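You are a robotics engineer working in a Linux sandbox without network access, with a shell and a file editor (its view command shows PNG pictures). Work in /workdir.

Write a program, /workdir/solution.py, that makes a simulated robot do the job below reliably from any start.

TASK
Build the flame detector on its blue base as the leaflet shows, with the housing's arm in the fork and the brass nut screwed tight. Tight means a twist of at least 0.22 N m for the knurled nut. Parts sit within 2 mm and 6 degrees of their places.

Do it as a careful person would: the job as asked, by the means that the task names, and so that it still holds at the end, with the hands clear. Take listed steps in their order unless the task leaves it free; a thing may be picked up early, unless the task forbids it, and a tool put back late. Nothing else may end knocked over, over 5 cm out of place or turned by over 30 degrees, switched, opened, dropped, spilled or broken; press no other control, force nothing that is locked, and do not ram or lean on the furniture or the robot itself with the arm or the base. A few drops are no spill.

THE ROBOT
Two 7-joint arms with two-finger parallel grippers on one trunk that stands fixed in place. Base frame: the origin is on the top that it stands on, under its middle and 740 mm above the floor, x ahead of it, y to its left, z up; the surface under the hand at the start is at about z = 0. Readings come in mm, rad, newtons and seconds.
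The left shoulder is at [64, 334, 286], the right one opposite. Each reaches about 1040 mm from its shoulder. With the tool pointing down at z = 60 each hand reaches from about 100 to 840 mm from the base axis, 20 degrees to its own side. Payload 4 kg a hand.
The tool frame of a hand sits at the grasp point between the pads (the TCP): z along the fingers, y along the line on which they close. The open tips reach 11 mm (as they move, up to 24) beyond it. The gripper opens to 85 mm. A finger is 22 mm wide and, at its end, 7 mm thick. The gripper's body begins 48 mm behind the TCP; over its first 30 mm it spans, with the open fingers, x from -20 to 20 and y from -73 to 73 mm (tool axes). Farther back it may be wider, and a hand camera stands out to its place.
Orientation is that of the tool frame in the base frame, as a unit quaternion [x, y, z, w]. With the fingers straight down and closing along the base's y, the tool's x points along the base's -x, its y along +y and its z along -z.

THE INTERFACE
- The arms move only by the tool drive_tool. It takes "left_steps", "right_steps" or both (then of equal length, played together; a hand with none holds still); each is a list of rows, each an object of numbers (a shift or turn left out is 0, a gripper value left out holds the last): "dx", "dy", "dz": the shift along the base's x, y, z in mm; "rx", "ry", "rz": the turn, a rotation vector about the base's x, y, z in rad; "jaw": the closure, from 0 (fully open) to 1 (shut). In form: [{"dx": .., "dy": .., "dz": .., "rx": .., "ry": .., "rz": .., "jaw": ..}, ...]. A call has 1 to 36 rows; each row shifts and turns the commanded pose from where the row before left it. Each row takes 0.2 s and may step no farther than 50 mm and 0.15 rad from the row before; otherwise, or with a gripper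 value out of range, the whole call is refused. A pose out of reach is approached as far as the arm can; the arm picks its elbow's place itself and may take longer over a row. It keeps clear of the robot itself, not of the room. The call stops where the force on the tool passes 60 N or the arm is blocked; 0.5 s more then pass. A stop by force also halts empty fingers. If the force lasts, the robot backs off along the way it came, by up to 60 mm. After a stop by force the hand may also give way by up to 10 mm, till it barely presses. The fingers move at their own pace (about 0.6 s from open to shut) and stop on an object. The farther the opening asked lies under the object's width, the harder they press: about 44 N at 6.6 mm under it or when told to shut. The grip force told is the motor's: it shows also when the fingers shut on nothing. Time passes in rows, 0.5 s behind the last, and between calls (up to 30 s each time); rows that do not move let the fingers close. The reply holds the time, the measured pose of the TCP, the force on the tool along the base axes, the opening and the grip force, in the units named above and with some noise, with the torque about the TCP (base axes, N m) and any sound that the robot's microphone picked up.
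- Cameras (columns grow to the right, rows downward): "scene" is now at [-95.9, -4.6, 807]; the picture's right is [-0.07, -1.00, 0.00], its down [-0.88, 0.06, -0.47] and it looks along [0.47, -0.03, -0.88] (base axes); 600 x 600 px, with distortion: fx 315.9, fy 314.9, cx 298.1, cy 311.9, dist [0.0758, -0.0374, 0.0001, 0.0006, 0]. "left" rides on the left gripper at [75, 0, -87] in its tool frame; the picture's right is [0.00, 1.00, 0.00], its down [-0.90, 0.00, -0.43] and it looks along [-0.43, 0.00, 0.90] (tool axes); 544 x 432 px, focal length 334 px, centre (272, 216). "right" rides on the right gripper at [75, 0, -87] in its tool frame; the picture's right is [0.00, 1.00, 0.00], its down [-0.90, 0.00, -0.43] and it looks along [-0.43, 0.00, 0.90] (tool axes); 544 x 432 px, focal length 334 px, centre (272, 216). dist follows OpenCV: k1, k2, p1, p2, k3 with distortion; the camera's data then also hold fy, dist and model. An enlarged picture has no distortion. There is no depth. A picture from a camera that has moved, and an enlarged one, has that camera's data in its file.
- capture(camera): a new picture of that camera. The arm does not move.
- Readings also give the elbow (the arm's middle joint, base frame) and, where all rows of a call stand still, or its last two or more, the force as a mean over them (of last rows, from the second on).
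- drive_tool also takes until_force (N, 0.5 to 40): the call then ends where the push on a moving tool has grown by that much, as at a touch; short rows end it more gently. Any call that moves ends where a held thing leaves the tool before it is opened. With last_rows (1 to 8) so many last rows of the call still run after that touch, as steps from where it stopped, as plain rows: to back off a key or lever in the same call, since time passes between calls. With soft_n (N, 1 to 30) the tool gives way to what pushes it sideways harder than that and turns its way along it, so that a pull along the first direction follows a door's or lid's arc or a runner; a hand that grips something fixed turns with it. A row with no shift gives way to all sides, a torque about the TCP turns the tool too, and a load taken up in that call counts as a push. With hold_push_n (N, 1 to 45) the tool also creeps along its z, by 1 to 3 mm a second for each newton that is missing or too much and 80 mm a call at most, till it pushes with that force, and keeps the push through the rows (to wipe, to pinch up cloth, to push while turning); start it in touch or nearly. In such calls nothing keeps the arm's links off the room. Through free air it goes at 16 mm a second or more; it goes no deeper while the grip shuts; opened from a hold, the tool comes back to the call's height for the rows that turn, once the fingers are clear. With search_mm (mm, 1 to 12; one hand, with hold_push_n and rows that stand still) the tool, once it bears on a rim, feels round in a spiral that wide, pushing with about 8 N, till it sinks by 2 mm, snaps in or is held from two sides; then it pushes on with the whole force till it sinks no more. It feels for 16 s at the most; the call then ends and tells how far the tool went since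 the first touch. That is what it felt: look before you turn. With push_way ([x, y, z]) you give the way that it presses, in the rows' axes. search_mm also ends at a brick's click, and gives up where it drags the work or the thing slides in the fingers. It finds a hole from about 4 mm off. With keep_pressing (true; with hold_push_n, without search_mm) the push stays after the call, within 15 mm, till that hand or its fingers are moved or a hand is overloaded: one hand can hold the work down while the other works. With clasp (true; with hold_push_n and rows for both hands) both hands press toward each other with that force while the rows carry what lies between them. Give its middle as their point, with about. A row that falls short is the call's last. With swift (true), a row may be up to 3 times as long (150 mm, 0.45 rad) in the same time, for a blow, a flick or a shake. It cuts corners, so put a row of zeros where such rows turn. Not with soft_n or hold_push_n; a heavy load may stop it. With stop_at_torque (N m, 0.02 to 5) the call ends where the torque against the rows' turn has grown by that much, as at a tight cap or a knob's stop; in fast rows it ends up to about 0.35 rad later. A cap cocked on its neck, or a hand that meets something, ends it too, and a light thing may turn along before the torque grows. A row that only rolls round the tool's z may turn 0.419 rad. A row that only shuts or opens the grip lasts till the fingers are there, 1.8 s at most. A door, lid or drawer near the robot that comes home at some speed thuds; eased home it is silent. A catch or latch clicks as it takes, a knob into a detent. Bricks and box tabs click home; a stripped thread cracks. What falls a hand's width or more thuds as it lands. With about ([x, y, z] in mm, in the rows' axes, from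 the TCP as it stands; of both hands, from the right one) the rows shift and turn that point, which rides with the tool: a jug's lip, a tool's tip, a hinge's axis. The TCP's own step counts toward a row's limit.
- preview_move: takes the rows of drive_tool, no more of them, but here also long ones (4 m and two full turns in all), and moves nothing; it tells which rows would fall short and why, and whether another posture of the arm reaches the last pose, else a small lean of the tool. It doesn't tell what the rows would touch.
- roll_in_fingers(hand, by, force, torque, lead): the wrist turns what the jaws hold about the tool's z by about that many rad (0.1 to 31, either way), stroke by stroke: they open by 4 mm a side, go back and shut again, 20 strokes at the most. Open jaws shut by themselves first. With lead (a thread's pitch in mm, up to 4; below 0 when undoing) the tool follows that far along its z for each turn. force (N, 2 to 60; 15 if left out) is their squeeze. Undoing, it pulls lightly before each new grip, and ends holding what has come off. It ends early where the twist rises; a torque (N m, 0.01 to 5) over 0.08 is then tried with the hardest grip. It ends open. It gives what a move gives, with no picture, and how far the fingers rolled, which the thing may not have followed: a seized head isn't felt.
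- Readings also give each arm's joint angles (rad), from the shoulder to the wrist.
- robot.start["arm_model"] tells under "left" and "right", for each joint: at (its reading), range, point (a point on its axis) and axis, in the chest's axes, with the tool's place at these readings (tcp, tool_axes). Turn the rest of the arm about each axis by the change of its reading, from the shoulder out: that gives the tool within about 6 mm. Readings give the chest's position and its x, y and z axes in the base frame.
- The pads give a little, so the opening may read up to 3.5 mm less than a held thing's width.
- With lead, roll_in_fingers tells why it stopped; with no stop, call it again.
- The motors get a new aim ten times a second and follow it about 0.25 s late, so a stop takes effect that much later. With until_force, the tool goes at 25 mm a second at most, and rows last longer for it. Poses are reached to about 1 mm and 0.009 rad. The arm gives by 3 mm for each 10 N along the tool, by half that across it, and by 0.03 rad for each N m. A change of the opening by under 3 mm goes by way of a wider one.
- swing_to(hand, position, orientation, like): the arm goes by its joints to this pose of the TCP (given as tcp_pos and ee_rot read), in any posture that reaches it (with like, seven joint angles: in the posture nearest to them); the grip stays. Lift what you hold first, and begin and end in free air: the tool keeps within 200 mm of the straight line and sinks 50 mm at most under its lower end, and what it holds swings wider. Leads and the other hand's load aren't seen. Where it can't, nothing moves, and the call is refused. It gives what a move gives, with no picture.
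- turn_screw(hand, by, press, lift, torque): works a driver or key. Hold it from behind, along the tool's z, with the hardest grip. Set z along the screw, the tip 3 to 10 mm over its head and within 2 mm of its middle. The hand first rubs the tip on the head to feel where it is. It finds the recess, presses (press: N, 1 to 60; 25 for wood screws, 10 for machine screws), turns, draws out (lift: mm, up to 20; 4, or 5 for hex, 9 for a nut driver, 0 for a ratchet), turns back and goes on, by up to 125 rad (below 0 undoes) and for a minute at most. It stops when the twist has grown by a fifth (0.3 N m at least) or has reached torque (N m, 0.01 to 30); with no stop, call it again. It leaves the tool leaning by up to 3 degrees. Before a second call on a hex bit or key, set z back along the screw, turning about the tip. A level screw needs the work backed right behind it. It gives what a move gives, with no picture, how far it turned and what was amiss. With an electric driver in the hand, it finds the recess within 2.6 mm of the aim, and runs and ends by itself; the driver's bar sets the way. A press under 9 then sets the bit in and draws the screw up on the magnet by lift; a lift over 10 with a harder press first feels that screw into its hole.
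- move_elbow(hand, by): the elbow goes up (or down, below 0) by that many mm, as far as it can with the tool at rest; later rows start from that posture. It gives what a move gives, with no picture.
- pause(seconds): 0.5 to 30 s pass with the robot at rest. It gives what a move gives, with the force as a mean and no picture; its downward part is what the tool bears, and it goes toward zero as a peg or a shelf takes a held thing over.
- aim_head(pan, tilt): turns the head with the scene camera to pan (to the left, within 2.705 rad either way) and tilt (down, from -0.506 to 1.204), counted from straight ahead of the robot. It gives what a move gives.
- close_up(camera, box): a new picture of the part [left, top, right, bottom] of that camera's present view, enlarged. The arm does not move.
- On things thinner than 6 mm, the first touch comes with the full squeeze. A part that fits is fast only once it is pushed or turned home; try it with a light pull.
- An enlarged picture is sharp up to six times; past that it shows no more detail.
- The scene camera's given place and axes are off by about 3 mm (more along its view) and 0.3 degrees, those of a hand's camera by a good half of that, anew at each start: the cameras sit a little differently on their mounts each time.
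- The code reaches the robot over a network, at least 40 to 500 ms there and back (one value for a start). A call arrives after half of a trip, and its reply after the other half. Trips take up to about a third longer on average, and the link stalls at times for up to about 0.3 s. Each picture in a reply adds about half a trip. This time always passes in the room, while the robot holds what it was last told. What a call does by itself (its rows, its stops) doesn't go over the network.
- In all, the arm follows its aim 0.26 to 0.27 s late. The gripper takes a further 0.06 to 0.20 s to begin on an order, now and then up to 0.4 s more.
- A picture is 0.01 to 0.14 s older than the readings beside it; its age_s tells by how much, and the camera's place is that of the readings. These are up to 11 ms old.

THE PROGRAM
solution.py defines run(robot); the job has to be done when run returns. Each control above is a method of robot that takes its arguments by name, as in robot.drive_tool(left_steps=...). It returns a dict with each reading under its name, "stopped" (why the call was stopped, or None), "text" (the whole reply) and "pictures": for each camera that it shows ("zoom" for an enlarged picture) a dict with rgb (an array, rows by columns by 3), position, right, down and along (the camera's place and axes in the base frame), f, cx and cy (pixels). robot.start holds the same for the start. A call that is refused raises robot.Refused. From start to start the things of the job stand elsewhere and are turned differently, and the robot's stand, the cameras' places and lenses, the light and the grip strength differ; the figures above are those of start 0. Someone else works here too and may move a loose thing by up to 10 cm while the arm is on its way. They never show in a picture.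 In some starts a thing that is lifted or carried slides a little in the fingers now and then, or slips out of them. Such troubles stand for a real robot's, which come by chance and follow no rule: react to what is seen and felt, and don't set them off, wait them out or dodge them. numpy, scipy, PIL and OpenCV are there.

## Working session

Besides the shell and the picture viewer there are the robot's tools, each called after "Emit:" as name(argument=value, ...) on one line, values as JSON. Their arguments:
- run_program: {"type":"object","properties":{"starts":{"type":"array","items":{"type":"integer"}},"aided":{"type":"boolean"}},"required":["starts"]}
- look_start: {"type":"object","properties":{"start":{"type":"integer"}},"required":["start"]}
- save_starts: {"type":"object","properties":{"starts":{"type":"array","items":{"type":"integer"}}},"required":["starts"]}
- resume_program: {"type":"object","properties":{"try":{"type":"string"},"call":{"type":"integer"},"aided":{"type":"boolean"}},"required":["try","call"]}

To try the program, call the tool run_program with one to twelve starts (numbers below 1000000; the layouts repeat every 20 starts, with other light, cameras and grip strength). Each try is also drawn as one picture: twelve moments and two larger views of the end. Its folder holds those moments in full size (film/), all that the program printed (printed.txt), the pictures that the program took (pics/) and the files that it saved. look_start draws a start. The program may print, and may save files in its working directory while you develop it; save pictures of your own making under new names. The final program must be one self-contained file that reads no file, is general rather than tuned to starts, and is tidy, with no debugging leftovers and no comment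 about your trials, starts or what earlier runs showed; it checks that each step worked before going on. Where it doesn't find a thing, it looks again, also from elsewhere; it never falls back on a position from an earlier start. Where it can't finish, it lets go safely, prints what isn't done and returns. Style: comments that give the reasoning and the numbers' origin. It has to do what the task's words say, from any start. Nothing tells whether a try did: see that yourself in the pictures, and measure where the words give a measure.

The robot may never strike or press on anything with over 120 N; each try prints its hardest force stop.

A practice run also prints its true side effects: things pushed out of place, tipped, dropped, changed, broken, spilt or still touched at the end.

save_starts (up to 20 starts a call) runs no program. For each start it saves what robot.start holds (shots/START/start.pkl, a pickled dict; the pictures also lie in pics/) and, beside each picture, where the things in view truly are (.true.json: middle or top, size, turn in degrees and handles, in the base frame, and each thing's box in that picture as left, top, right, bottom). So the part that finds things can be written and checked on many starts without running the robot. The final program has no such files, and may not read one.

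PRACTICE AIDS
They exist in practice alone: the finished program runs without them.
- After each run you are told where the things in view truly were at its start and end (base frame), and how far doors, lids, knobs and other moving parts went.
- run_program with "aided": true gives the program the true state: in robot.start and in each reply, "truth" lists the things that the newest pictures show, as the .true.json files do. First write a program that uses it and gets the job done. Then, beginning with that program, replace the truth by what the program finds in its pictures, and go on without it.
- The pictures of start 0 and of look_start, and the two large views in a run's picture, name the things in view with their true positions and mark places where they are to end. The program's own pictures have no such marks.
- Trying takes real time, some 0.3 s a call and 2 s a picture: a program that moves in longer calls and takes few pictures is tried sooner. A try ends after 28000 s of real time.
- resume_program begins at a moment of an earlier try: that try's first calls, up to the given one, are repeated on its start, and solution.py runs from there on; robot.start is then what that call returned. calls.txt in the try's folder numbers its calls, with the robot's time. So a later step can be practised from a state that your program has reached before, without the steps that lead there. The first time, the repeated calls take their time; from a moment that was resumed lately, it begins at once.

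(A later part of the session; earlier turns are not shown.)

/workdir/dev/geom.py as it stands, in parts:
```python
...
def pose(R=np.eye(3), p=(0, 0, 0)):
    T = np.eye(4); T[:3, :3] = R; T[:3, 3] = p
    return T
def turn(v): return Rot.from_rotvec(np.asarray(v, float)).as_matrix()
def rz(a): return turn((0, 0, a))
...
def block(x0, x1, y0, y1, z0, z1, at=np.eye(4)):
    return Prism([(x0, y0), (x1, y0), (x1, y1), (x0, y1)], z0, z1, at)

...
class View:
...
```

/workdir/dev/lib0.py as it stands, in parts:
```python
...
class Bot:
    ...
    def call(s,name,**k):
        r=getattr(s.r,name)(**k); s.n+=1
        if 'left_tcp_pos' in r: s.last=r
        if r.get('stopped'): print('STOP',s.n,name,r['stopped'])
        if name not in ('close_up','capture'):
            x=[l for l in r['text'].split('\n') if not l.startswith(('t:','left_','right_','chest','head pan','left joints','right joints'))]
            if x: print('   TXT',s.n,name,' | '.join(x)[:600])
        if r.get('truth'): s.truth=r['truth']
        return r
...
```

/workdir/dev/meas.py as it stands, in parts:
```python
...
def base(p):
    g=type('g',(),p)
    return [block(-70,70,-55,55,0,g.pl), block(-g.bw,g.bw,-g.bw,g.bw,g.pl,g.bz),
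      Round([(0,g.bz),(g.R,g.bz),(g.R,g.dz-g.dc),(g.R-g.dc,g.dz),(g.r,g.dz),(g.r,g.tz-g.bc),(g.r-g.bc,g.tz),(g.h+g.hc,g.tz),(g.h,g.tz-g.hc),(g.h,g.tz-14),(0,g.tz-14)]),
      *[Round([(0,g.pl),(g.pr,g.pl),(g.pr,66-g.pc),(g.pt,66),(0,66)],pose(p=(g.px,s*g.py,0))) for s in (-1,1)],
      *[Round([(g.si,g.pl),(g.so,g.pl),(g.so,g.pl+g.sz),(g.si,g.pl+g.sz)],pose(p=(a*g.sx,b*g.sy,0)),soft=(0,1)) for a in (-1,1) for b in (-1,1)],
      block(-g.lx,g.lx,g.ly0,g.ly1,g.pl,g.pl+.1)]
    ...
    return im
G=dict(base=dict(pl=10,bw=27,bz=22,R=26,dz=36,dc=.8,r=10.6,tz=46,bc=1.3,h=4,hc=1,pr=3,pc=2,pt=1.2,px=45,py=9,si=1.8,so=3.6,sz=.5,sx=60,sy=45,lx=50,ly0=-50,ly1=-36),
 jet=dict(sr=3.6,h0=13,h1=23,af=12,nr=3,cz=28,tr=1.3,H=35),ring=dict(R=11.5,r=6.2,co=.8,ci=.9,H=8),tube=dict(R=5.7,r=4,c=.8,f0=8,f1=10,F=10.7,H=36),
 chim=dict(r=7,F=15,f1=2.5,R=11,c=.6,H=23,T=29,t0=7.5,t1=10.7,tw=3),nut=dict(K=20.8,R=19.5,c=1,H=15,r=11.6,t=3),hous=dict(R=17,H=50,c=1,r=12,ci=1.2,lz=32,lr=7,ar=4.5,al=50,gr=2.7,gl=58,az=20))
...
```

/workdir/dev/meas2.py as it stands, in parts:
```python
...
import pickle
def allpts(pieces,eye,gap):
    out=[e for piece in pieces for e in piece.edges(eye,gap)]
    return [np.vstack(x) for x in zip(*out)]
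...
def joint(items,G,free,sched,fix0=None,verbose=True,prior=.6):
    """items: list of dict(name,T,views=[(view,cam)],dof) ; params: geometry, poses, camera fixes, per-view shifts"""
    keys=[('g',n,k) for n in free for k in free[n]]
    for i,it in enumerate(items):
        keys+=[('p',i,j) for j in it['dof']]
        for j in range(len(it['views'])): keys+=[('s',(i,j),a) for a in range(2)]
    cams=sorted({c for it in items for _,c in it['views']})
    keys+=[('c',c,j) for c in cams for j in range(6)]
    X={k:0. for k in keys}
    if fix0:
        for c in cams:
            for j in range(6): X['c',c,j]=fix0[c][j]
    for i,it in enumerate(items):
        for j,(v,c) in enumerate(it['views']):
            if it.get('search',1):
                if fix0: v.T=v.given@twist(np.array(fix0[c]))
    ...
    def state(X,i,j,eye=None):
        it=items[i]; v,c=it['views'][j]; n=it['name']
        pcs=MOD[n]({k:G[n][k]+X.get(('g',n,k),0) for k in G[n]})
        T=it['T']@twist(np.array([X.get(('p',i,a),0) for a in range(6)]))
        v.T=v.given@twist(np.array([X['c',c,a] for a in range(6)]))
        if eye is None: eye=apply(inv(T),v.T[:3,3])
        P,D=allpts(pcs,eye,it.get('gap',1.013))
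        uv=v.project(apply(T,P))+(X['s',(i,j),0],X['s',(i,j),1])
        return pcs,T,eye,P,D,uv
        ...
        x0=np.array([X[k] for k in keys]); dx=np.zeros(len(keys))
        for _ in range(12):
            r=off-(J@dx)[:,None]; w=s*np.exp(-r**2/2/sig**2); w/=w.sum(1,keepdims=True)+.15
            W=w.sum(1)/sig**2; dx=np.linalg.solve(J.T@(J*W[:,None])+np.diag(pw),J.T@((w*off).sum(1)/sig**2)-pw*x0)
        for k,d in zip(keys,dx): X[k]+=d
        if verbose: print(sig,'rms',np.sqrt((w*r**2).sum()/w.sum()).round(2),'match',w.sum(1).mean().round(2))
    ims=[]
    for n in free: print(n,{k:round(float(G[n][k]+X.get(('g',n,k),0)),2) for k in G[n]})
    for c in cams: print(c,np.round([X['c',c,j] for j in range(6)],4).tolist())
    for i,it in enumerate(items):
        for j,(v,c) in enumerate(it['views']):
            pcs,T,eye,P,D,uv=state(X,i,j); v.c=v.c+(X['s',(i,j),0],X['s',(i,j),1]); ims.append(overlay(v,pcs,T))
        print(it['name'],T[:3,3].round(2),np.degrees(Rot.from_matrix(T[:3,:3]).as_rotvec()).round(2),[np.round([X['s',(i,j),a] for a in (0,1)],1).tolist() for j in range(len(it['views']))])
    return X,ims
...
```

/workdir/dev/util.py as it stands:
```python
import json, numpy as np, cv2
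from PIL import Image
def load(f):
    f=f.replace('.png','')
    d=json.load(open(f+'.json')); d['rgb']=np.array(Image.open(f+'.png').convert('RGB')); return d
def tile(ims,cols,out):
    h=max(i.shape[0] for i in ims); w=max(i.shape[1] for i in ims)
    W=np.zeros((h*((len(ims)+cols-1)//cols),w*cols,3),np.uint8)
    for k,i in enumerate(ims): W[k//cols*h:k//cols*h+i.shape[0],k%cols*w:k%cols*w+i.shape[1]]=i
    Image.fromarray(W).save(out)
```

```bash
cd /workdir; sed -i 's/if not l.startswith((/if not l.startswith(("hardest press","stops so far",/' dev/lib0.py; grep -v -E "drive_tool hardest press of base, trunk or arm so far: [0-9]+ N \| stops so far: [0-9]+$|drive_tool stops so far: [0-9]+$" runs/004_start0/printed.txt | sed -e 's/ T \[[^]]*\]//' -e 's/| hardest.*//' | grep -v "^STOP" | cut -c1-250 | head -90
python3 -c "
import pickle,sys,cv2; sys.path.insert(0,'dev')
from util import *
L=pickle.load(open('runs/004_start0/log.pkl','rb'))
print([(i,l['tag']) for i,l in enumerate(L)][19:])
tile([cv2.resize(l['pic']['rgb'],None,fx=.6,fy=.6,interpolation=cv2.INTER_AREA) for l in L[20:27:2]+L[26:]],6,'m.png')
"
```

```text
3 cal t 8.0 [216.0, 17.8, 159.4] [0.002 0.    0.   ] F [0.2, -0.4, -0.1] open 85.4 0.1 None
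6 cal t 11.6 [233.3, -6.2, 159.4] [0.002 0.    1.203] F [-0.1, 0.9, 0.7] open 85.4 0.1 None
9 cal t 14.5 [260.3, -3.7, 160.1] [ 0.    -0.005  2.197] F [-0.2, -0.3, -1.2] open 85.4 0.0 None
12 cal t 16.7 [246.7, -72.2, 152.5] [ 0.318 -0.307  1.574] F [-0.1, 0.8, -0.3] open 85.4 0.1 None
15 cal t 21.0 [253.3, 10.7, 162.8] [ 0.102  0.289 -0.694] F [0.2, -0.3, -0.1] open 85.4 0.0 None
   TXT 19 drive_tool left hand out of reach, approached as far as the arm can: row 9 (row 9: the arm would meet the robot's body; short by 36.0 mm and 0.0 rad)
19 cal t 27.9 [237.8, 81.0, 186.6] [0.002 0.    0.   ] F [-0.2, 0.1, 0.5] open 85.3 0.0 None
   TXT 22 drive_tool left hand out of reach, approached as far as the arm can: row 2 (row 2: the arm would meet the robot's body; short by 4.0 mm and 0.122 rad)
22 cal t 29.3 [237.8, 77.0, 182.9] [ 0.    0.   -0.15] F [0.0, -0.1, 0.8] open 85.3 0.0 None
25 cal t 33.3 [260.0, 40.5, 161.1] [-0.     0.005 -2.199] F [-0.3, -0.2, -0.2] open 85.3 0.1 None
28 cal t 35.5 [246.9, 110.3, 151.7] [-0.323 -0.321 -1.574] F [0.4, 0.0, 0.3] open 85.3 0.1 None
   TXT 31 drive_tool left hand out of reach, approached as far as the arm can: row 16 (row 16: joint 6, 7 at its end (1 is at the shoulder); short by 4.0 mm and 0.07 rad)
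31 cal t 39.8 [253.4, 35.9, 160.6] [-0.134  0.245  0.49 ] F [-0.1, 0.0, -0.6] open 85.3 0.1 None
   TXT 40 drive_tool stopped in row 26 (right hand): the force on the tool changed by as much as was asked; the commanded pose now lies on the row's line, as far along as the tool got
40 touch w=85 t 56.1 [381.9, -340.4, 10.8] [ 0.    -0.002 -0.002] F [-0.7, 1.1, 0.6] open 85.4 0.3 stopped in row 26 (right hand): the force on the tool changed by as much as was asked; the commanded pose now lies on the row's line, as far along as t
   TXT 44 drive_tool stopped in row 18 (right hand): the force on the tool changed by as much as was asked; the commanded pose now lies on the row's line, as far along as the tool got
44 touch w=60 t 62.8 [379.9, -339.9, 19.0] [0. 0. 0.] F [-0.4, -0.4, 1.0] open 60.5 0.3 stopped in row 18 (right hand): the force on the tool changed by as much as was asked; the commanded pose now lies on the row's line, as far along as the tool got
   TXT 48 drive_tool stopped in row 16 (right hand): the force on the tool changed by as much as was asked; the commanded pose now lies on the row's line, as far along as the tool got
48 touch w=42 t 68.8 [380.1, -339.9, 22.2] [0. 0. 0.] F [-0.5, 0.2, 0.4] open 42.7 0.1 stopped in row 16 (right hand): the force on the tool changed by as much as was asked; the commanded pose now lies on the row's line, as far along as the tool got
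   TXT 52 drive_tool stopped in row 14 (right hand): the force on the tool changed by as much as was asked; the commanded pose now lies on the row's line, as far along as the tool got
52 touch w=34 t 74.7 [380.0, -339.8, 23.2] [0. 0. 0.] F [-0.4, 0.7, 0.7] open 34.1 0.3 stopped in row 14 (right hand): the force on the tool changed by as much as was asked; the commanded pose now lies on the row's line, as far along as the tool got
   TXT 56 drive_tool stopped in row 14 (right hand): the force on the tool changed by as much as was asked; the commanded pose now lies on the row's line, as far along as the tool got
56 touch w=23 t 80.5 [379.5, -340.2, 24.0] [0. 0. 0.] F [0.2, 1.1, 0.6] open 23.3 0.1 stopped in row 14 (right hand): the force on the tool changed by as much as was asked; the commanded pose now lies on the row's line, as far along as the tool got
   TXT 60 drive_tool stopped in row 13 (right hand): the force on the tool changed by as much as was asked; the commanded pose now lies on the row's line, as far along as the tool got
60 touch w=12 t 86.0 [380.3, -340.2, 24.2] [0. 0. 0.] F [0.0, 0.5, 0.1] open 11.8 0.0 stopped in row 13 (right hand): the force on the tool changed by as much as was asked; the commanded pose now lies on the row's line, as far along as the tool got
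   TXT 64 drive_tool stopped in row 14 (right hand): the force on the tool changed by as much as was asked; the commanded pose now lies on the row's line, as far along as the tool got
64 touch w=0 t 91.7 [380.0, -340.3, 23.9] [0.    0.002 0.   ] F [0.5, 0.1, 0.9] open 0.0 33.0 stopped in row 14 (right hand): the force on the tool changed by as much as was asked; the commanded pose now lies on the row's line, as far along as the to
71 jet at t 101.3 [431.2, -245.9, 39.5] [ 0.006  0.    -0.441] F [-0.5, 0.3, 0.1] open 28.0 0.0 None
72 jet grip t 102.8 [431.1, -245.9, 39.3] [ 0.006  0.    -0.441] F [0.7, 0.2, 0.1] open 12.1 27.2 None
74 jet up t 107.8 [350.0, -0.0, 228.7] [-0.004 -0.007  1.572] F [-0.1, -0.5, 0.6] open 12.1 26.7 None
76 side t 112.2 [349.2, 149.6, 232.8] [-0.88  -0.88  -1.386] F [-1.6, 0.0, 1.1] open 85.3 0.1 None
78 side t 114.2 [349.9, 139.5, 139.9] [-1.338 -1.343 -1.124] F [-0.4, -0.3, -0.1] open 85.3 0.0 None
83 jet back t 124.5 [430.8, -244.4, 39.5] [ 0.004  0.    -0.444] F [0.0, -0.1, -0.7] open 12.1 27.5 None
91 ring at t 136.0 [421.4, -156.7, 27.4] [-0.006  0.    -0.004] F [-1.3, -0.3, 0.0] open 39.2 0.0 None
92 ring grip t 137.2 [421.5, -156.7, 27.4] [-0.006  0.    -0.004] F [0.5, 0.0, 0.4] open 18.0 0.0 None
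94 ring up t 142.3 [350.9, 0.4, 230.5] [0.004 0.002 1.565] F [0.0, -0.3, 0.7] open 18.0 0.0 None
96 side t 145.9 [350.0, 148.3, 244.2] [-0.878 -0.878 -1.389] F [0.1, 0.2, 0.1] open 85.3 0.0 None
98 side t 147.7 [350.8, 139.5, 153.3] [-1.346 -1.344 -1.112] F [0.8, 0.0, -0.7] open 85.3 0.1 None
103 ring back t 158.2 [422.0, -156.4, 27.9] [-0.006  0.004 -0.008] F [0.1, 0.2, 0.1] open 18.0 0.1 None
111 tube at t 171.4 [371.9, -8.4, 46.0] [0.004 0.006 0.   ] F [-0.8, 0.7, -0.1] open 28.0 0.1 None
112 tube grip t 172.8 [372.0, -8.4, 46.4] [0.004 0.006 0.   ] F [0.3, 0.1, -0.5] open 11.7 22.4 None
114 tube up t 177.1 [349.9, -0.2, 229.7] [-0.004  0.002  1.568] F [-0.5, 0.8, -0.3] open 11.7 22.2 None
116 side t 181.4 [350.7, 149.6, 227.2] [-0.879 -0.877 -1.38 ] F [0.4, -0.9, 0.2] open 85.3 0.0 None
118 side t 183.2 [349.5, 138.4, 132.5] [-1.343 -1.341 -1.121] F [0.7, -0.8, 0.3] open 85.3 0.0 None
123 tube back t 193.2 [372.7, -8.9, 46.5] [ 0.002  0.004 -0.002] F [1.0, 1.3, -0.2] open 11.7 22.6 None
131 hous at t 208.2 [277.9, 225.9, 62.3] [-0.002  0.002 -1.569] F [0.5, -0.6, -0.8] open 50.5 0.0 None
132 hous grip t 209.2 [278.0, 225.9, 62.3] [-0.002  0.002 -1.569] F [-0.1, 0.3, 0.8] open 32.6 21.9 None
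134 hous up t 213.7 [352.0, -0.4, 231.2] [ 0.004 -0.002  0.   ] F [0.6, 0.0, -2.4] open 32.6 21.6 None
   TXT 136 drive_tool the right upper arm leant on something, up to 15 N | stops so far: 1 | stopped in row 14 (right hand): the arm was blocked; the commanded pose is now the measured one
136 side t 217.9 [351.1, -150.5, 232.6] [ 0.873 -0.885  1.391] F [0.4, 0.3, 0.1] open 27.5 0.1 stopped in row 14 (right hand): the arm was blocked; the commanded pose is now the measured one
   TXT 138 drive_tool right hand out of reach, approached as far as the arm can: row 1 (row 1: joint 2, 3, 7 at its end (1 is at the shoulder); short by 14.0 mm and 0.087 rad) | the right upper arm leant on something, up to 41 N 
138 side t 219.0 [353.0, -152.9, 233.8] [ 0.864 -0.897  1.391] F [-0.3, 0.8, 0.3] open 27.5 0.0 stopped in row 2 (right hand): the arm was blocked (upper arm on something outside); the commanded pose is now the measured one
   TXT 140 drive_tool the right upper arm leant on something, up to 9 N 
143 hous back t 228.7 [278.5, 227.1, 65.9] [ 0.004  0.    -1.568] F [0.9, 4.0, 9.9] open 32.6 22.1 None
151 nut at t 240.9 [350.6, 165.1, 35.7] [-0.002  0.002  0.002] F [0.8, -0.7, -0.7] open 58.1 0.0 None
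152 nut grip t 242.1 [350.6, 165.1, 35.6] [-0.002 -0.004 -0.002] F [0.3, 0.0, -1.0] open 41.9 25.5 None
154 nut up t 246.4 [349.7, -1.3, 229.7] [ 0.007 -0.002 -1.572] F [-0.9, -0.2, 0.1] open 41.9 25.6 None
156 side t 250.2 [349.0, -151.5, 242.1] [ 0.882 -0.88   1.384] F [0.5, 0.1, -0.2] open 27.5 0.1 None
   TXT 158 drive_tool right hand out of reach, approached as far as the arm can: row 1 (row 1: joint 2, 3, 7 at its end (1 is at the shoulder); short by 10.0 mm and 0.07 rad) | the right upper arm leant on something, up to 32 N 
158 side t 251.4 [349.8, -151.6, 240.2] [ 0.889 -0.906  1.385] F [-0.2, -0.9, 0.1] open 27.5 0.1 stopped in row 2 (right hand): the arm was blocked (upper arm on something outside); the commanded pose is now the measured one
   TXT 160 drive_tool the right upper arm leant on something, up to 9 N 
163 nut back t 260.5 [351.6, 163.9, 36.5] [ 0.     0.    -0.002] F [1.1, 0.4, 0.1] open 41.9 25.6 None
171 chim at t 271.5 [494.9, 268.6, 34.6] [-0.002  0.     0.002] F [-0.6, -0.6, -0.2] open 38.2 0.1 None
172 chim grip t 272.5 [494.9, 268.9, 34.6] [0.006 0.    0.   ] F [-0.3, -0.6, -0.2] open 22.1 25.5 None
174 chim up t 277.1 [351.1, 0.3, 228.6] [-0.009 -0.004 -1.574] F [0.5, 0.2, -0.4] open 22.1 25.6 None
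176 side t 281.0 [351.4, -148.6, 237.0] [ 0.892 -0.873  1.386] F [0.4, 0.3, -0.2] open 27.5 0.1 None
   TXT 178 drive_tool right hand out of reach, approached as far as the arm can: row 1 (row 1: joint 2, 3, 7 at its end (1 is at the shoulder); short by 12.0 mm and 0.087 rad) | the right upper arm leant on something, up to 41 N 
178 side t 282.1 [352.2, -150.7, 236.6] [ 0.883 -0.892  1.385] F [0.6, 0.5, 0.7] open 27.5 0.0 stopped in row 2 (right hand): the arm was blocked; the commanded pose is now the measured one
183 chim back t 291.4 [493.7, 268.8, 35.3] [0.008 0.002 0.002] F [-0.4, -0.3, -0.8] open 22.1 25.3 None
[(19, 'base'), (20, 'fing'), (21, 'fing'), (22, 'fing'), (23, 'fing'), (24, 'fing'), (25, 'fing'), (26, 'fing'), (27, 'jet own'), (28, 'jet side'), (29, 'jet side'), (30, 'ring own'), (31, 'ring side'), (32, 'ring side'), (33, 'tube own'), (34, 'tube side'), (35, 'tube side'), (36, 'hous own'), (37, 'hous side'), (38, 'hous side'), (39, 'nut own'), (40, 'nut side'), (41, 'nut side'), (42, 'chim own'), (43, 'chim side'), (44, 'chim side')]
```

View /workdir/m.png

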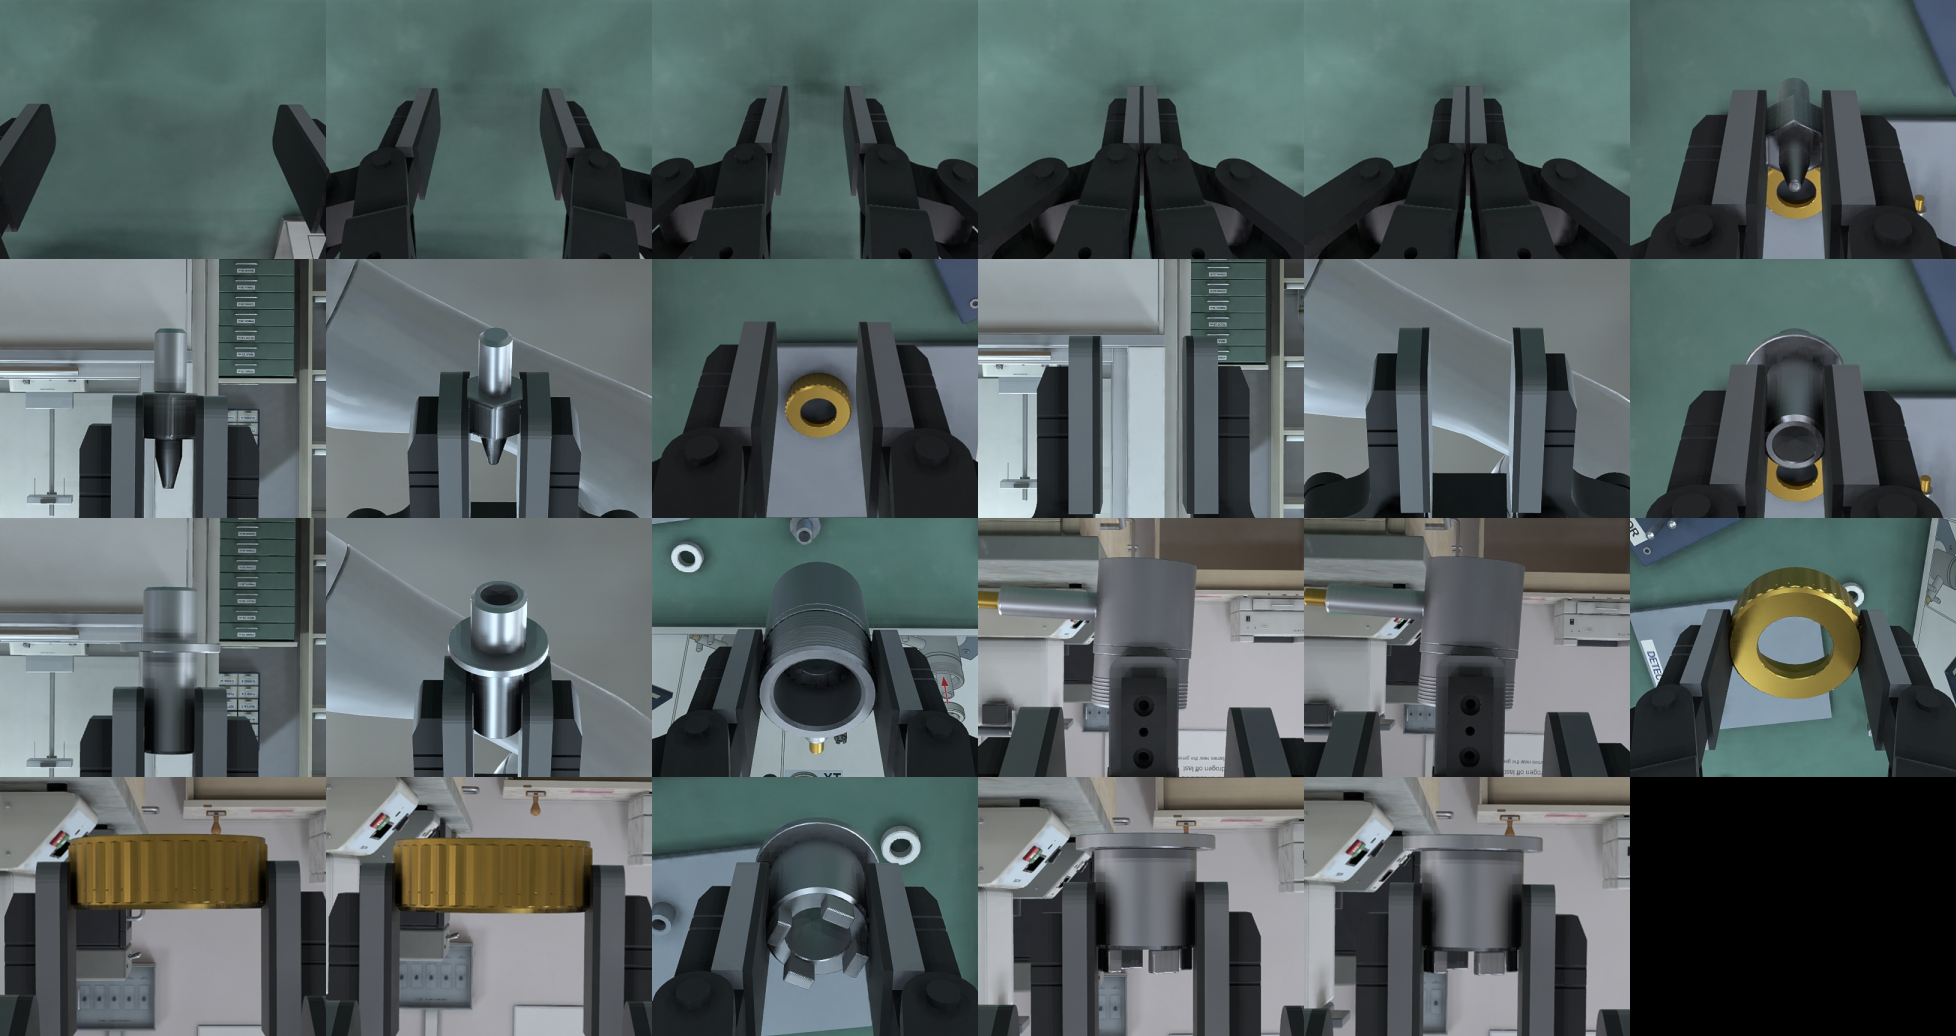

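```bash
cd /workdir; cat > dev/meas3.py <<'EOF'
import sys; sys.path.insert(0,'/workdir/dev')
from meas2 import *
L=pickle.load(open('runs/004_start0/log.pkl','rb'))
G['base'].update({'pl': 12, 'bw': 28, 'bz': 24, 'R': 27, 'dz': 38, 'dc': .8, 'r': 11, 'tz': 48, 'bc': 1.5, 'h': 4.03, 'hc': 1.03, 'pr': 3, 'pc': 2.5, 'pt': 1.2, 'px': 40, 'py': 8.8, 'si': 1.5, 'so': 3.2, 'sz': .8, 'sx': 58, 'sy': 43, 'lx': 50, 'ly0': -50, 'ly1': -36})
items=[dict(name='base',T=pose(rz(np.radians(-64)),(244,19,0)),dof=(0,1,5),gap=2.013,views=[(View(l['pic']),l['h'][0]) for l in L[:20]])]
X,ims=joint(items,G,{'base':list(G['base'])},[(4,1e-4),(3,1e-4),(3,1e-3),(2,1e-2),(2,.1),(1.5,.3),(1,.3),(1,.3),(.7,.3),(.7,1)])
tile([ims[i] for i in (6,7,9,17)],2,'m.png')
pickle.dump(X,open('dev/X3.pkl','wb'))
EOF
time python3 dev/meas3.py
```

```text
4 rms 2.71 match 0.87
3 rms 2.01 match 0.86
3 rms 2.0 match 0.86
2 rms 1.31 match 0.84
2 rms 1.32 match 0.84
1.5 rms 0.97 match 0.82
1 rms 0.7 match 0.78
1 rms 0.7 match 0.78
0.7 rms 0.54 match 0.73
0.7 rms 0.54 match 0.73
base {'pl': 12.95, 'bw': 27.98, 'bz': 24.69, 'R': 27.26, 'dz': 38.04, 'dc': -0.03, 'r': 11.09, 'tz': 48.17, 'bc': 1.5, 'h': 4.08, 'hc': 1.0, 'pr': 2.99, 'pc': 2.66, 'pt': 0.67, 'px': 40.45, 'py': 8.88, 'si': 3.24, 'so': 3.25, 'sz': 1.13, 'sx': 58.7, 'sy': 43.51, 'lx': 50.77, 'ly0': -50.75, 'ly1': -36.37}
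l [0.1367, -0.2988, -4.2857, -0.0023, -0.0044, -0.0023]
r [0.4182, 0.7905, 0.0904, -0.0051, -0.0053, -0.0016]
base [243.42  19.6    0.  ] [  0.     0.   -63.78] [[-1.5, 0.1], [-3.2, 0.7], [-0.1, -0.6], [0.3, -1.0], [1.2, -0.6], [2.5, -0.4], [0.8, 0.5], [1.8, 0.6], [-0.6, 0.4], [-1.1, 0.2], [0.1, -0.0], [-0.1, -0.5], [0.5, -0.3], [0.3, -0.7], [-1.1, -0.5], [-3.0, -0.5], [-1.1, -1.1], [-1.0, -0.8], [1.6, 1.0], [2.6, 2.2]]
real	0m33.661s
user	0m35.304s
sys	0m0.505s
```

```bash
cd /workdir; python3 - <<'EOF'
s=open('dev/meas.py').read()
s=s.replace("block(-70,70,-55,55,0,g.pl)","block(-g.X,g.X,-g.Y,g.Y,0,g.pl)").replace("G=dict(base=dict(","G=dict(base=dict(X=70,Y=55,pz=66,").replace("(g.pr,66-g.pc),(g.pt,66),(0,66)","(g.pr,g.pz-g.pc),(g.pt,g.pz),(0,g.pz)")
open('dev/meas.py','w').write(s)
s=open('dev/meas2.py').read()
s=s.replace("keys+=[('c',c,j) for c in cams for j in range(6)]","keys+=[('c',c,j) for c in cams for j in range(7)]")
s=s.replace("        if eye is None: eye=","        v.f=v.__dict__.setdefault('f0',v.f)*(1+X['c',c,6]*FW)\n        if eye is None: eye=").replace("[X['c',c,j] for j in range(6)],4)","[X['c',c,j] for j in range(7)],4)").replace("def allpts","FW=1\ndef allpts")
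open('dev/meas2.py','w').write(s)
EOF
cat > dev/meas3.py <<'EOF'
import sys; sys.path.insert(0,'/workdir/dev')
from meas2 import *
import meas2
meas2.FW=float(sys.argv[1])
L=pickle.load(open('runs/004_start0/log.pkl','rb'))
G['base'].update({'pl': 12, 'bw': 28, 'bz': 24, 'R': 27, 'dz': 38, 'dc': .6, 'r': 11, 'tz': 48, 'bc': 1.5, 'h': 4.03, 'hc': 1.03, 'pr': 3, 'pc': 2.5, 'pt': 1.2, 'px': 40, 'py': 8.8, 'si': 1.5, 'so': 3.2, 'sz': .8, 'sx': 58, 'sy': 43, 'lx': 50, 'ly0': -50, 'ly1': -36})
items=[dict(name='base',T=pose(rz(np.radians(-64)),(244,19,0)),dof=(0,1,2,3,4,5),gap=2.013,views=[(View(l['pic']),l['h'][0]) for l in L[:20]])]
X,ims=joint(items,G,{'base':[k for k in G['base'] if k not in ('sx','sy','tz','si','dc')]},[(3,1e-4),(2,1e-4),(2,1e-3),(1.5,1e-2),(1,.1),(1,.3),(1,.3),(.7,.3),(.7,1)],verbose=False,fix0=dict(l=[0,0,-2,-.002,-.004,-.002],r=[.4,.8,1,-.005,-.005,-.002]))
tile([ims[i] for i in (6,7,9,17)],2,'m.png')
EOF
(python3 dev/meas3.py 0 > o1.txt &  python3 dev/meas3.py 5 > o2.txt; wait); cat o1.txt o2.txt
```

```text
base {'X': 69.38, 'Y': 54.37, 'pz': 64.67, 'pl': 13.16, 'bw': 27.67, 'bz': 24.64, 'R': 26.79, 'dz': 39.06, 'dc': 0.6, 'r': 10.99, 'tz': 48.0, 'bc': 1.5, 'h': 4.03, 'hc': 0.98, 'pr': 2.96, 'pc': 1.66, 'pt': 1.17, 'px': 40.01, 'py': 8.79, 'si': 1.5, 'so': 3.21, 'sz': 1.27, 'sx': 58.0, 'sy': 43.0, 'lx': 50.23, 'ly0': -50.16, 'ly1': -35.94}
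l [-0.1589, -0.4879, -1.4647, -0.002, -0.0041, -0.0028, 0.0]
r [0.412, 0.5453, 2.7973, -0.0059, -0.0049, -0.0017, 0.0]
base [ 2.4321e+02  1.9760e+01 -1.4000e-01] [-4.000e-02  1.600e-01 -6.377e+01] [[-1.6, 0.3], [-3.5, 1.4], [-0.3, -0.8], [-0.2, -1.3], [1.4, -1.1], [2.8, -1.3], [0.6, 0.1], [1.8, 0.3], [-0.5, 0.9], [-0.7, 1.0], [0.9, 0.6], [1.4, 0.9], [1.2, 0.1], [1.6, 0.2], [-1.3, -1.0], [-3.1, -1.4], [-1.3, -1.6], [-1.3, -1.5], [0.4, 0.9], [0.8, 1.7]]
base {'X': 69.4, 'Y': 54.39, 'pz': 64.66, 'pl': 13.15, 'bw': 27.68, 'bz': 24.64, 'R': 26.79, 'dz': 39.07, 'dc': 0.6, 'r': 10.99, 'tz': 48.0, 'bc': 1.5, 'h': 4.03, 'hc': 0.98, 'pr': 2.96, 'pc': 1.66, 'pt': 1.17, 'px': 40.01, 'py': 8.79, 'si': 1.5, 'so': 3.21, 'sz': 1.29, 'sx': 58.0, 'sy': 43.0, 'lx': 50.24, 'ly0': -50.17, 'ly1': -35.95}
l [-0.1827, -0.4917, -0.8671, -0.002, -0.004, -0.0028, -0.0005]
r [0.3951, 0.6073, 3.5167, -0.0056, -0.0048, -0.0018, -0.0006]
base [ 2.432e+02  1.976e+01 -1.700e-01] [-5.000e-02  1.600e-01 -6.377e+01] [[-1.7, 0.4], [-3.5, 1.4], [-0.3, -0.8], [-0.2, -1.3], [1.4, -1.1], [2.8, -1.3], [0.6, 0.1], [1.8, 0.4], [-0.5, 0.9], [-0.8, 1.0], [0.8, 0.6], [1.4, 0.8], [1.2, 0.1], [1.6, 0.2], [-1.3, -1.0], [-3.1, -1.4], [-1.2, -1.6], [-1.3, -1.4], [0.4, 0.9], [0.8, 1.7]]
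```

View /workdir/m.png

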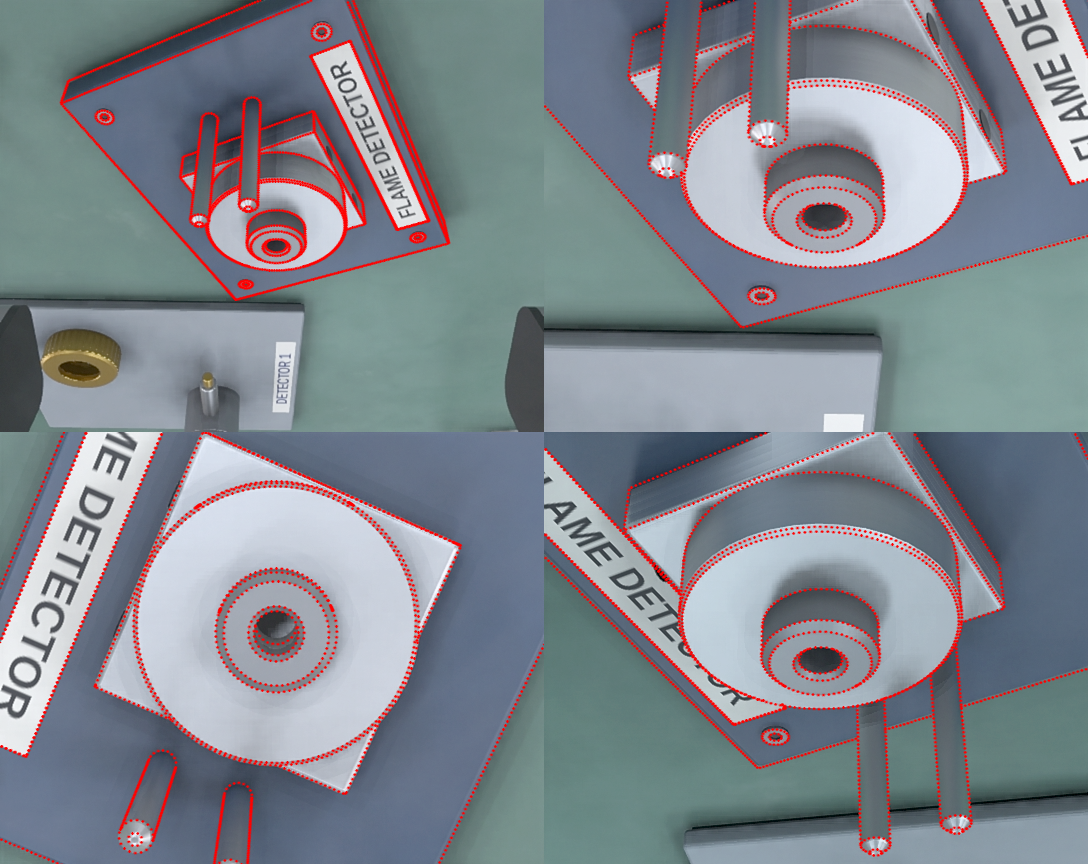

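```bash
cd /workdir; cat > dev/meas4.py <<'EOF'
import sys; sys.path.insert(0,'/workdir/dev')
from meas2 import *
import meas2
meas2.FW=0
L=pickle.load(open('runs/004_start0/log.pkl','rb'))
G['jet'].update({'sr': 3.6, 'h0': 14, 'h1': 23.5, 'af': 12, 'nr': 3, 'cz': 28, 'tr': 1.2, 'H': 35})
G['tube'].update({'R': 6.0, 'r': 4.1, 'c': 1, 'f0': 12, 'f1': 14, 'F': 11, 'H': 36})
G['chim'].update({'r': 6.6, 'F': 15, 'f1': 3, 'R': 11, 'c': 0.8, 'H': 24, 'T': 29, 't0': 7.1, 't1': 10.1, 'tw': 3})
G['nut'].update({'K': 21, 'R': 20.0, 'c': .7, 'H': 15, 'r': 11.75, 't': 3})
G['hous'].update({'R': 16.5, 'H': 50, 'c': 1.0, 'r': 12, 'ci': 1, 'lz': 32, 'lr': 7, 'ar': 4, 'al': 50, 'gr': 2.5, 'gl': 58, 'az': 18})
G['ring'].update({'R': 11.5, 'r': 6.5, 'co': 0.8, 'ci': 0.8, 'H': 8})
d='runs/003_start0/pics/%03d_zoom'
A=[('jet',(430,-246,0),5,(6,11)),('ring',(421,-157,0),0,(16,21)),('tube',(372,-9,0),0,(25,30)),('hous',(278,225.5,8),-90,(50,55)),('nut',(350,165,8),0,(59,64)),('chim',(495,269,0),-117,(69,74))]
items=[dict(name=n,T=pose(rz(np.radians(y)),p),dof=(0,1,5) if n in('jet','base','hous','chim') else (0,1),views=[(View(load(d%k)),'r' if k<45 else 'l') for k in ks]) for n,p,y,ks in A]
for n,i,h,tz,y in (('jet',27,'right',15,120),('tube',33,'right',22,0),('hous',36,'left',30,0),('nut',39,'left',4,0),('chim',42,'left',10,-207)):
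    p=np.array(L[i]['last'][h+'_tcp_pos'])-(0,0,24+tz)
    R=rz(np.radians(y))
    if n=='hous': R=turn((0,.09,0)); p=p+(-3,0,0)
    items.append(dict(name=n,T=pose(R,p),dof=(0,1,2,3,4,5) if n in('jet','hous','chim') else (0,1,2,3,4),views=[(View(l['pic']),l['h'][0]) for l in L[i:i+(3 if h=='right' else 2)]]))
X,ims=joint(items,G,{n:[k for k in G[n] if (n,k) not in (('jet','H'),('tube','H'),('chim','T'),('hous','H'),('nut','H'))] for n in G if n!='base'},[(5,1e-4),(4,1e-4),(3,1e-4),(2,1e-4),(2,1e-3),(1.5,1e-2),(1,.01),(1,.01),(1,.01),(.7,.01)],verbose=False,fix0=dict(l=[-.16,-.49,-1.5,-.002,-.004,-.0028],r=[.4,.55,2.8,-.0059,-.0049,-.0017]))
tile([cv2.resize(i,None,fx=.75,fy=.75,interpolation=cv2.INTER_AREA) for i in ims[4:8]+ims[12:]],4,'m.png')
EOF
python3 dev/meas4.py
```

```text
jet {'sr': 3.6, 'h0': 13.93, 'h1': 23.5, 'af': 12.11, 'nr': 2.93, 'cz': 27.88, 'tr': 1.08, 'H': 35.0}
ring {'R': 11.52, 'r': 6.46, 'co': 0.81, 'ci': 0.81, 'H': 8.07}
tube {'R': 5.97, 'r': 4.07, 'c': 0.75, 'f0': 12.21, 'f1': 13.82, 'F': 10.96, 'H': 36.0}
chim {'r': 6.54, 'F': 14.97, 'f1': 2.73, 'R': 10.98, 'c': 0.8, 'H': 24.08, 'T': 29.0, 't0': 7.1, 't1': 9.92, 'tw': 2.9}
nut {'K': 20.96, 'R': 20.03, 'c': 0.7, 'H': 15.0, 'r': 11.75, 't': 3.25}
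hous {'R': 16.49, 'H': 50.0, 'c': 0.88, 'r': 11.95, 'ci': 1.0, 'lz': 32.88, 'lr': 6.9, 'ar': 5.02, 'al': 49.52, 'gr': 2.87, 'gl': 57.45, 'az': 16.7}
l [-0.9175, 0.4416, -2.9129, -0.0019, -0.0001, -0.0008, 0.0]
r [-0.1963, 2.3283, 1.7214, -0.0013, -0.0016, -0.0033, 0.0]
jet [ 430.4 -245.7    0. ] [0.   0.   4.53] [[-0.9, 0.9], [3.2, 3.5]]
ring [ 420.97 -157.55    0.  ] [0. 0. 0.] [[1.5, 4.2], [1.7, -1.3]]
tube [371.78  -8.94   0.  ] [0. 0. 0.] [[1.3, -0.6], [5.1, 0.6]]
hous [278.57 228.13   8.  ] [ -0.    -0.   -90.13] [[-11.3, -1.5], [-10.9, -1.4]]
nut [350.43 165.82   8.  ] [0. 0. 0.] [[1.4, -1.6], [-0.6, -3.2]]
chim [495.1  269.03   0.  ] [  -0.     -0.   -116.77] [[4.8, 0.3], [0.8, -3.4]]
jet [ 3.5036e+02 -1.0000e-01  1.8964e+02] [ -0.54  -0.98 120.39] [[0.5, -1.3], [-1.4, 2.3], [2.5, 2.2]]
tube [3.5043e+02 1.9000e-01 1.8363e+02] [ 0.28 -0.24  0.  ] [[2.9, -6.6], [2.0, -0.1], [3.2, -0.1]]
hous [350.3   -0.97 175.99] [-0.13  3.62 -0.4 ] [[4.9, -0.0], [2.1, -2.9]]
nut [ 3.4984e+02 -4.0000e-02  2.0239e+02] [ 0.51 -0.52  0.  ] [[-1.7, -0.0], [-7.0, 0.2]]
chim [ 3.5048e+02 -4.0000e-02  1.9483e+02] [  0.27   1.42 153.38] [[1.2, -5.3], [-2.4, -5.5]]
```

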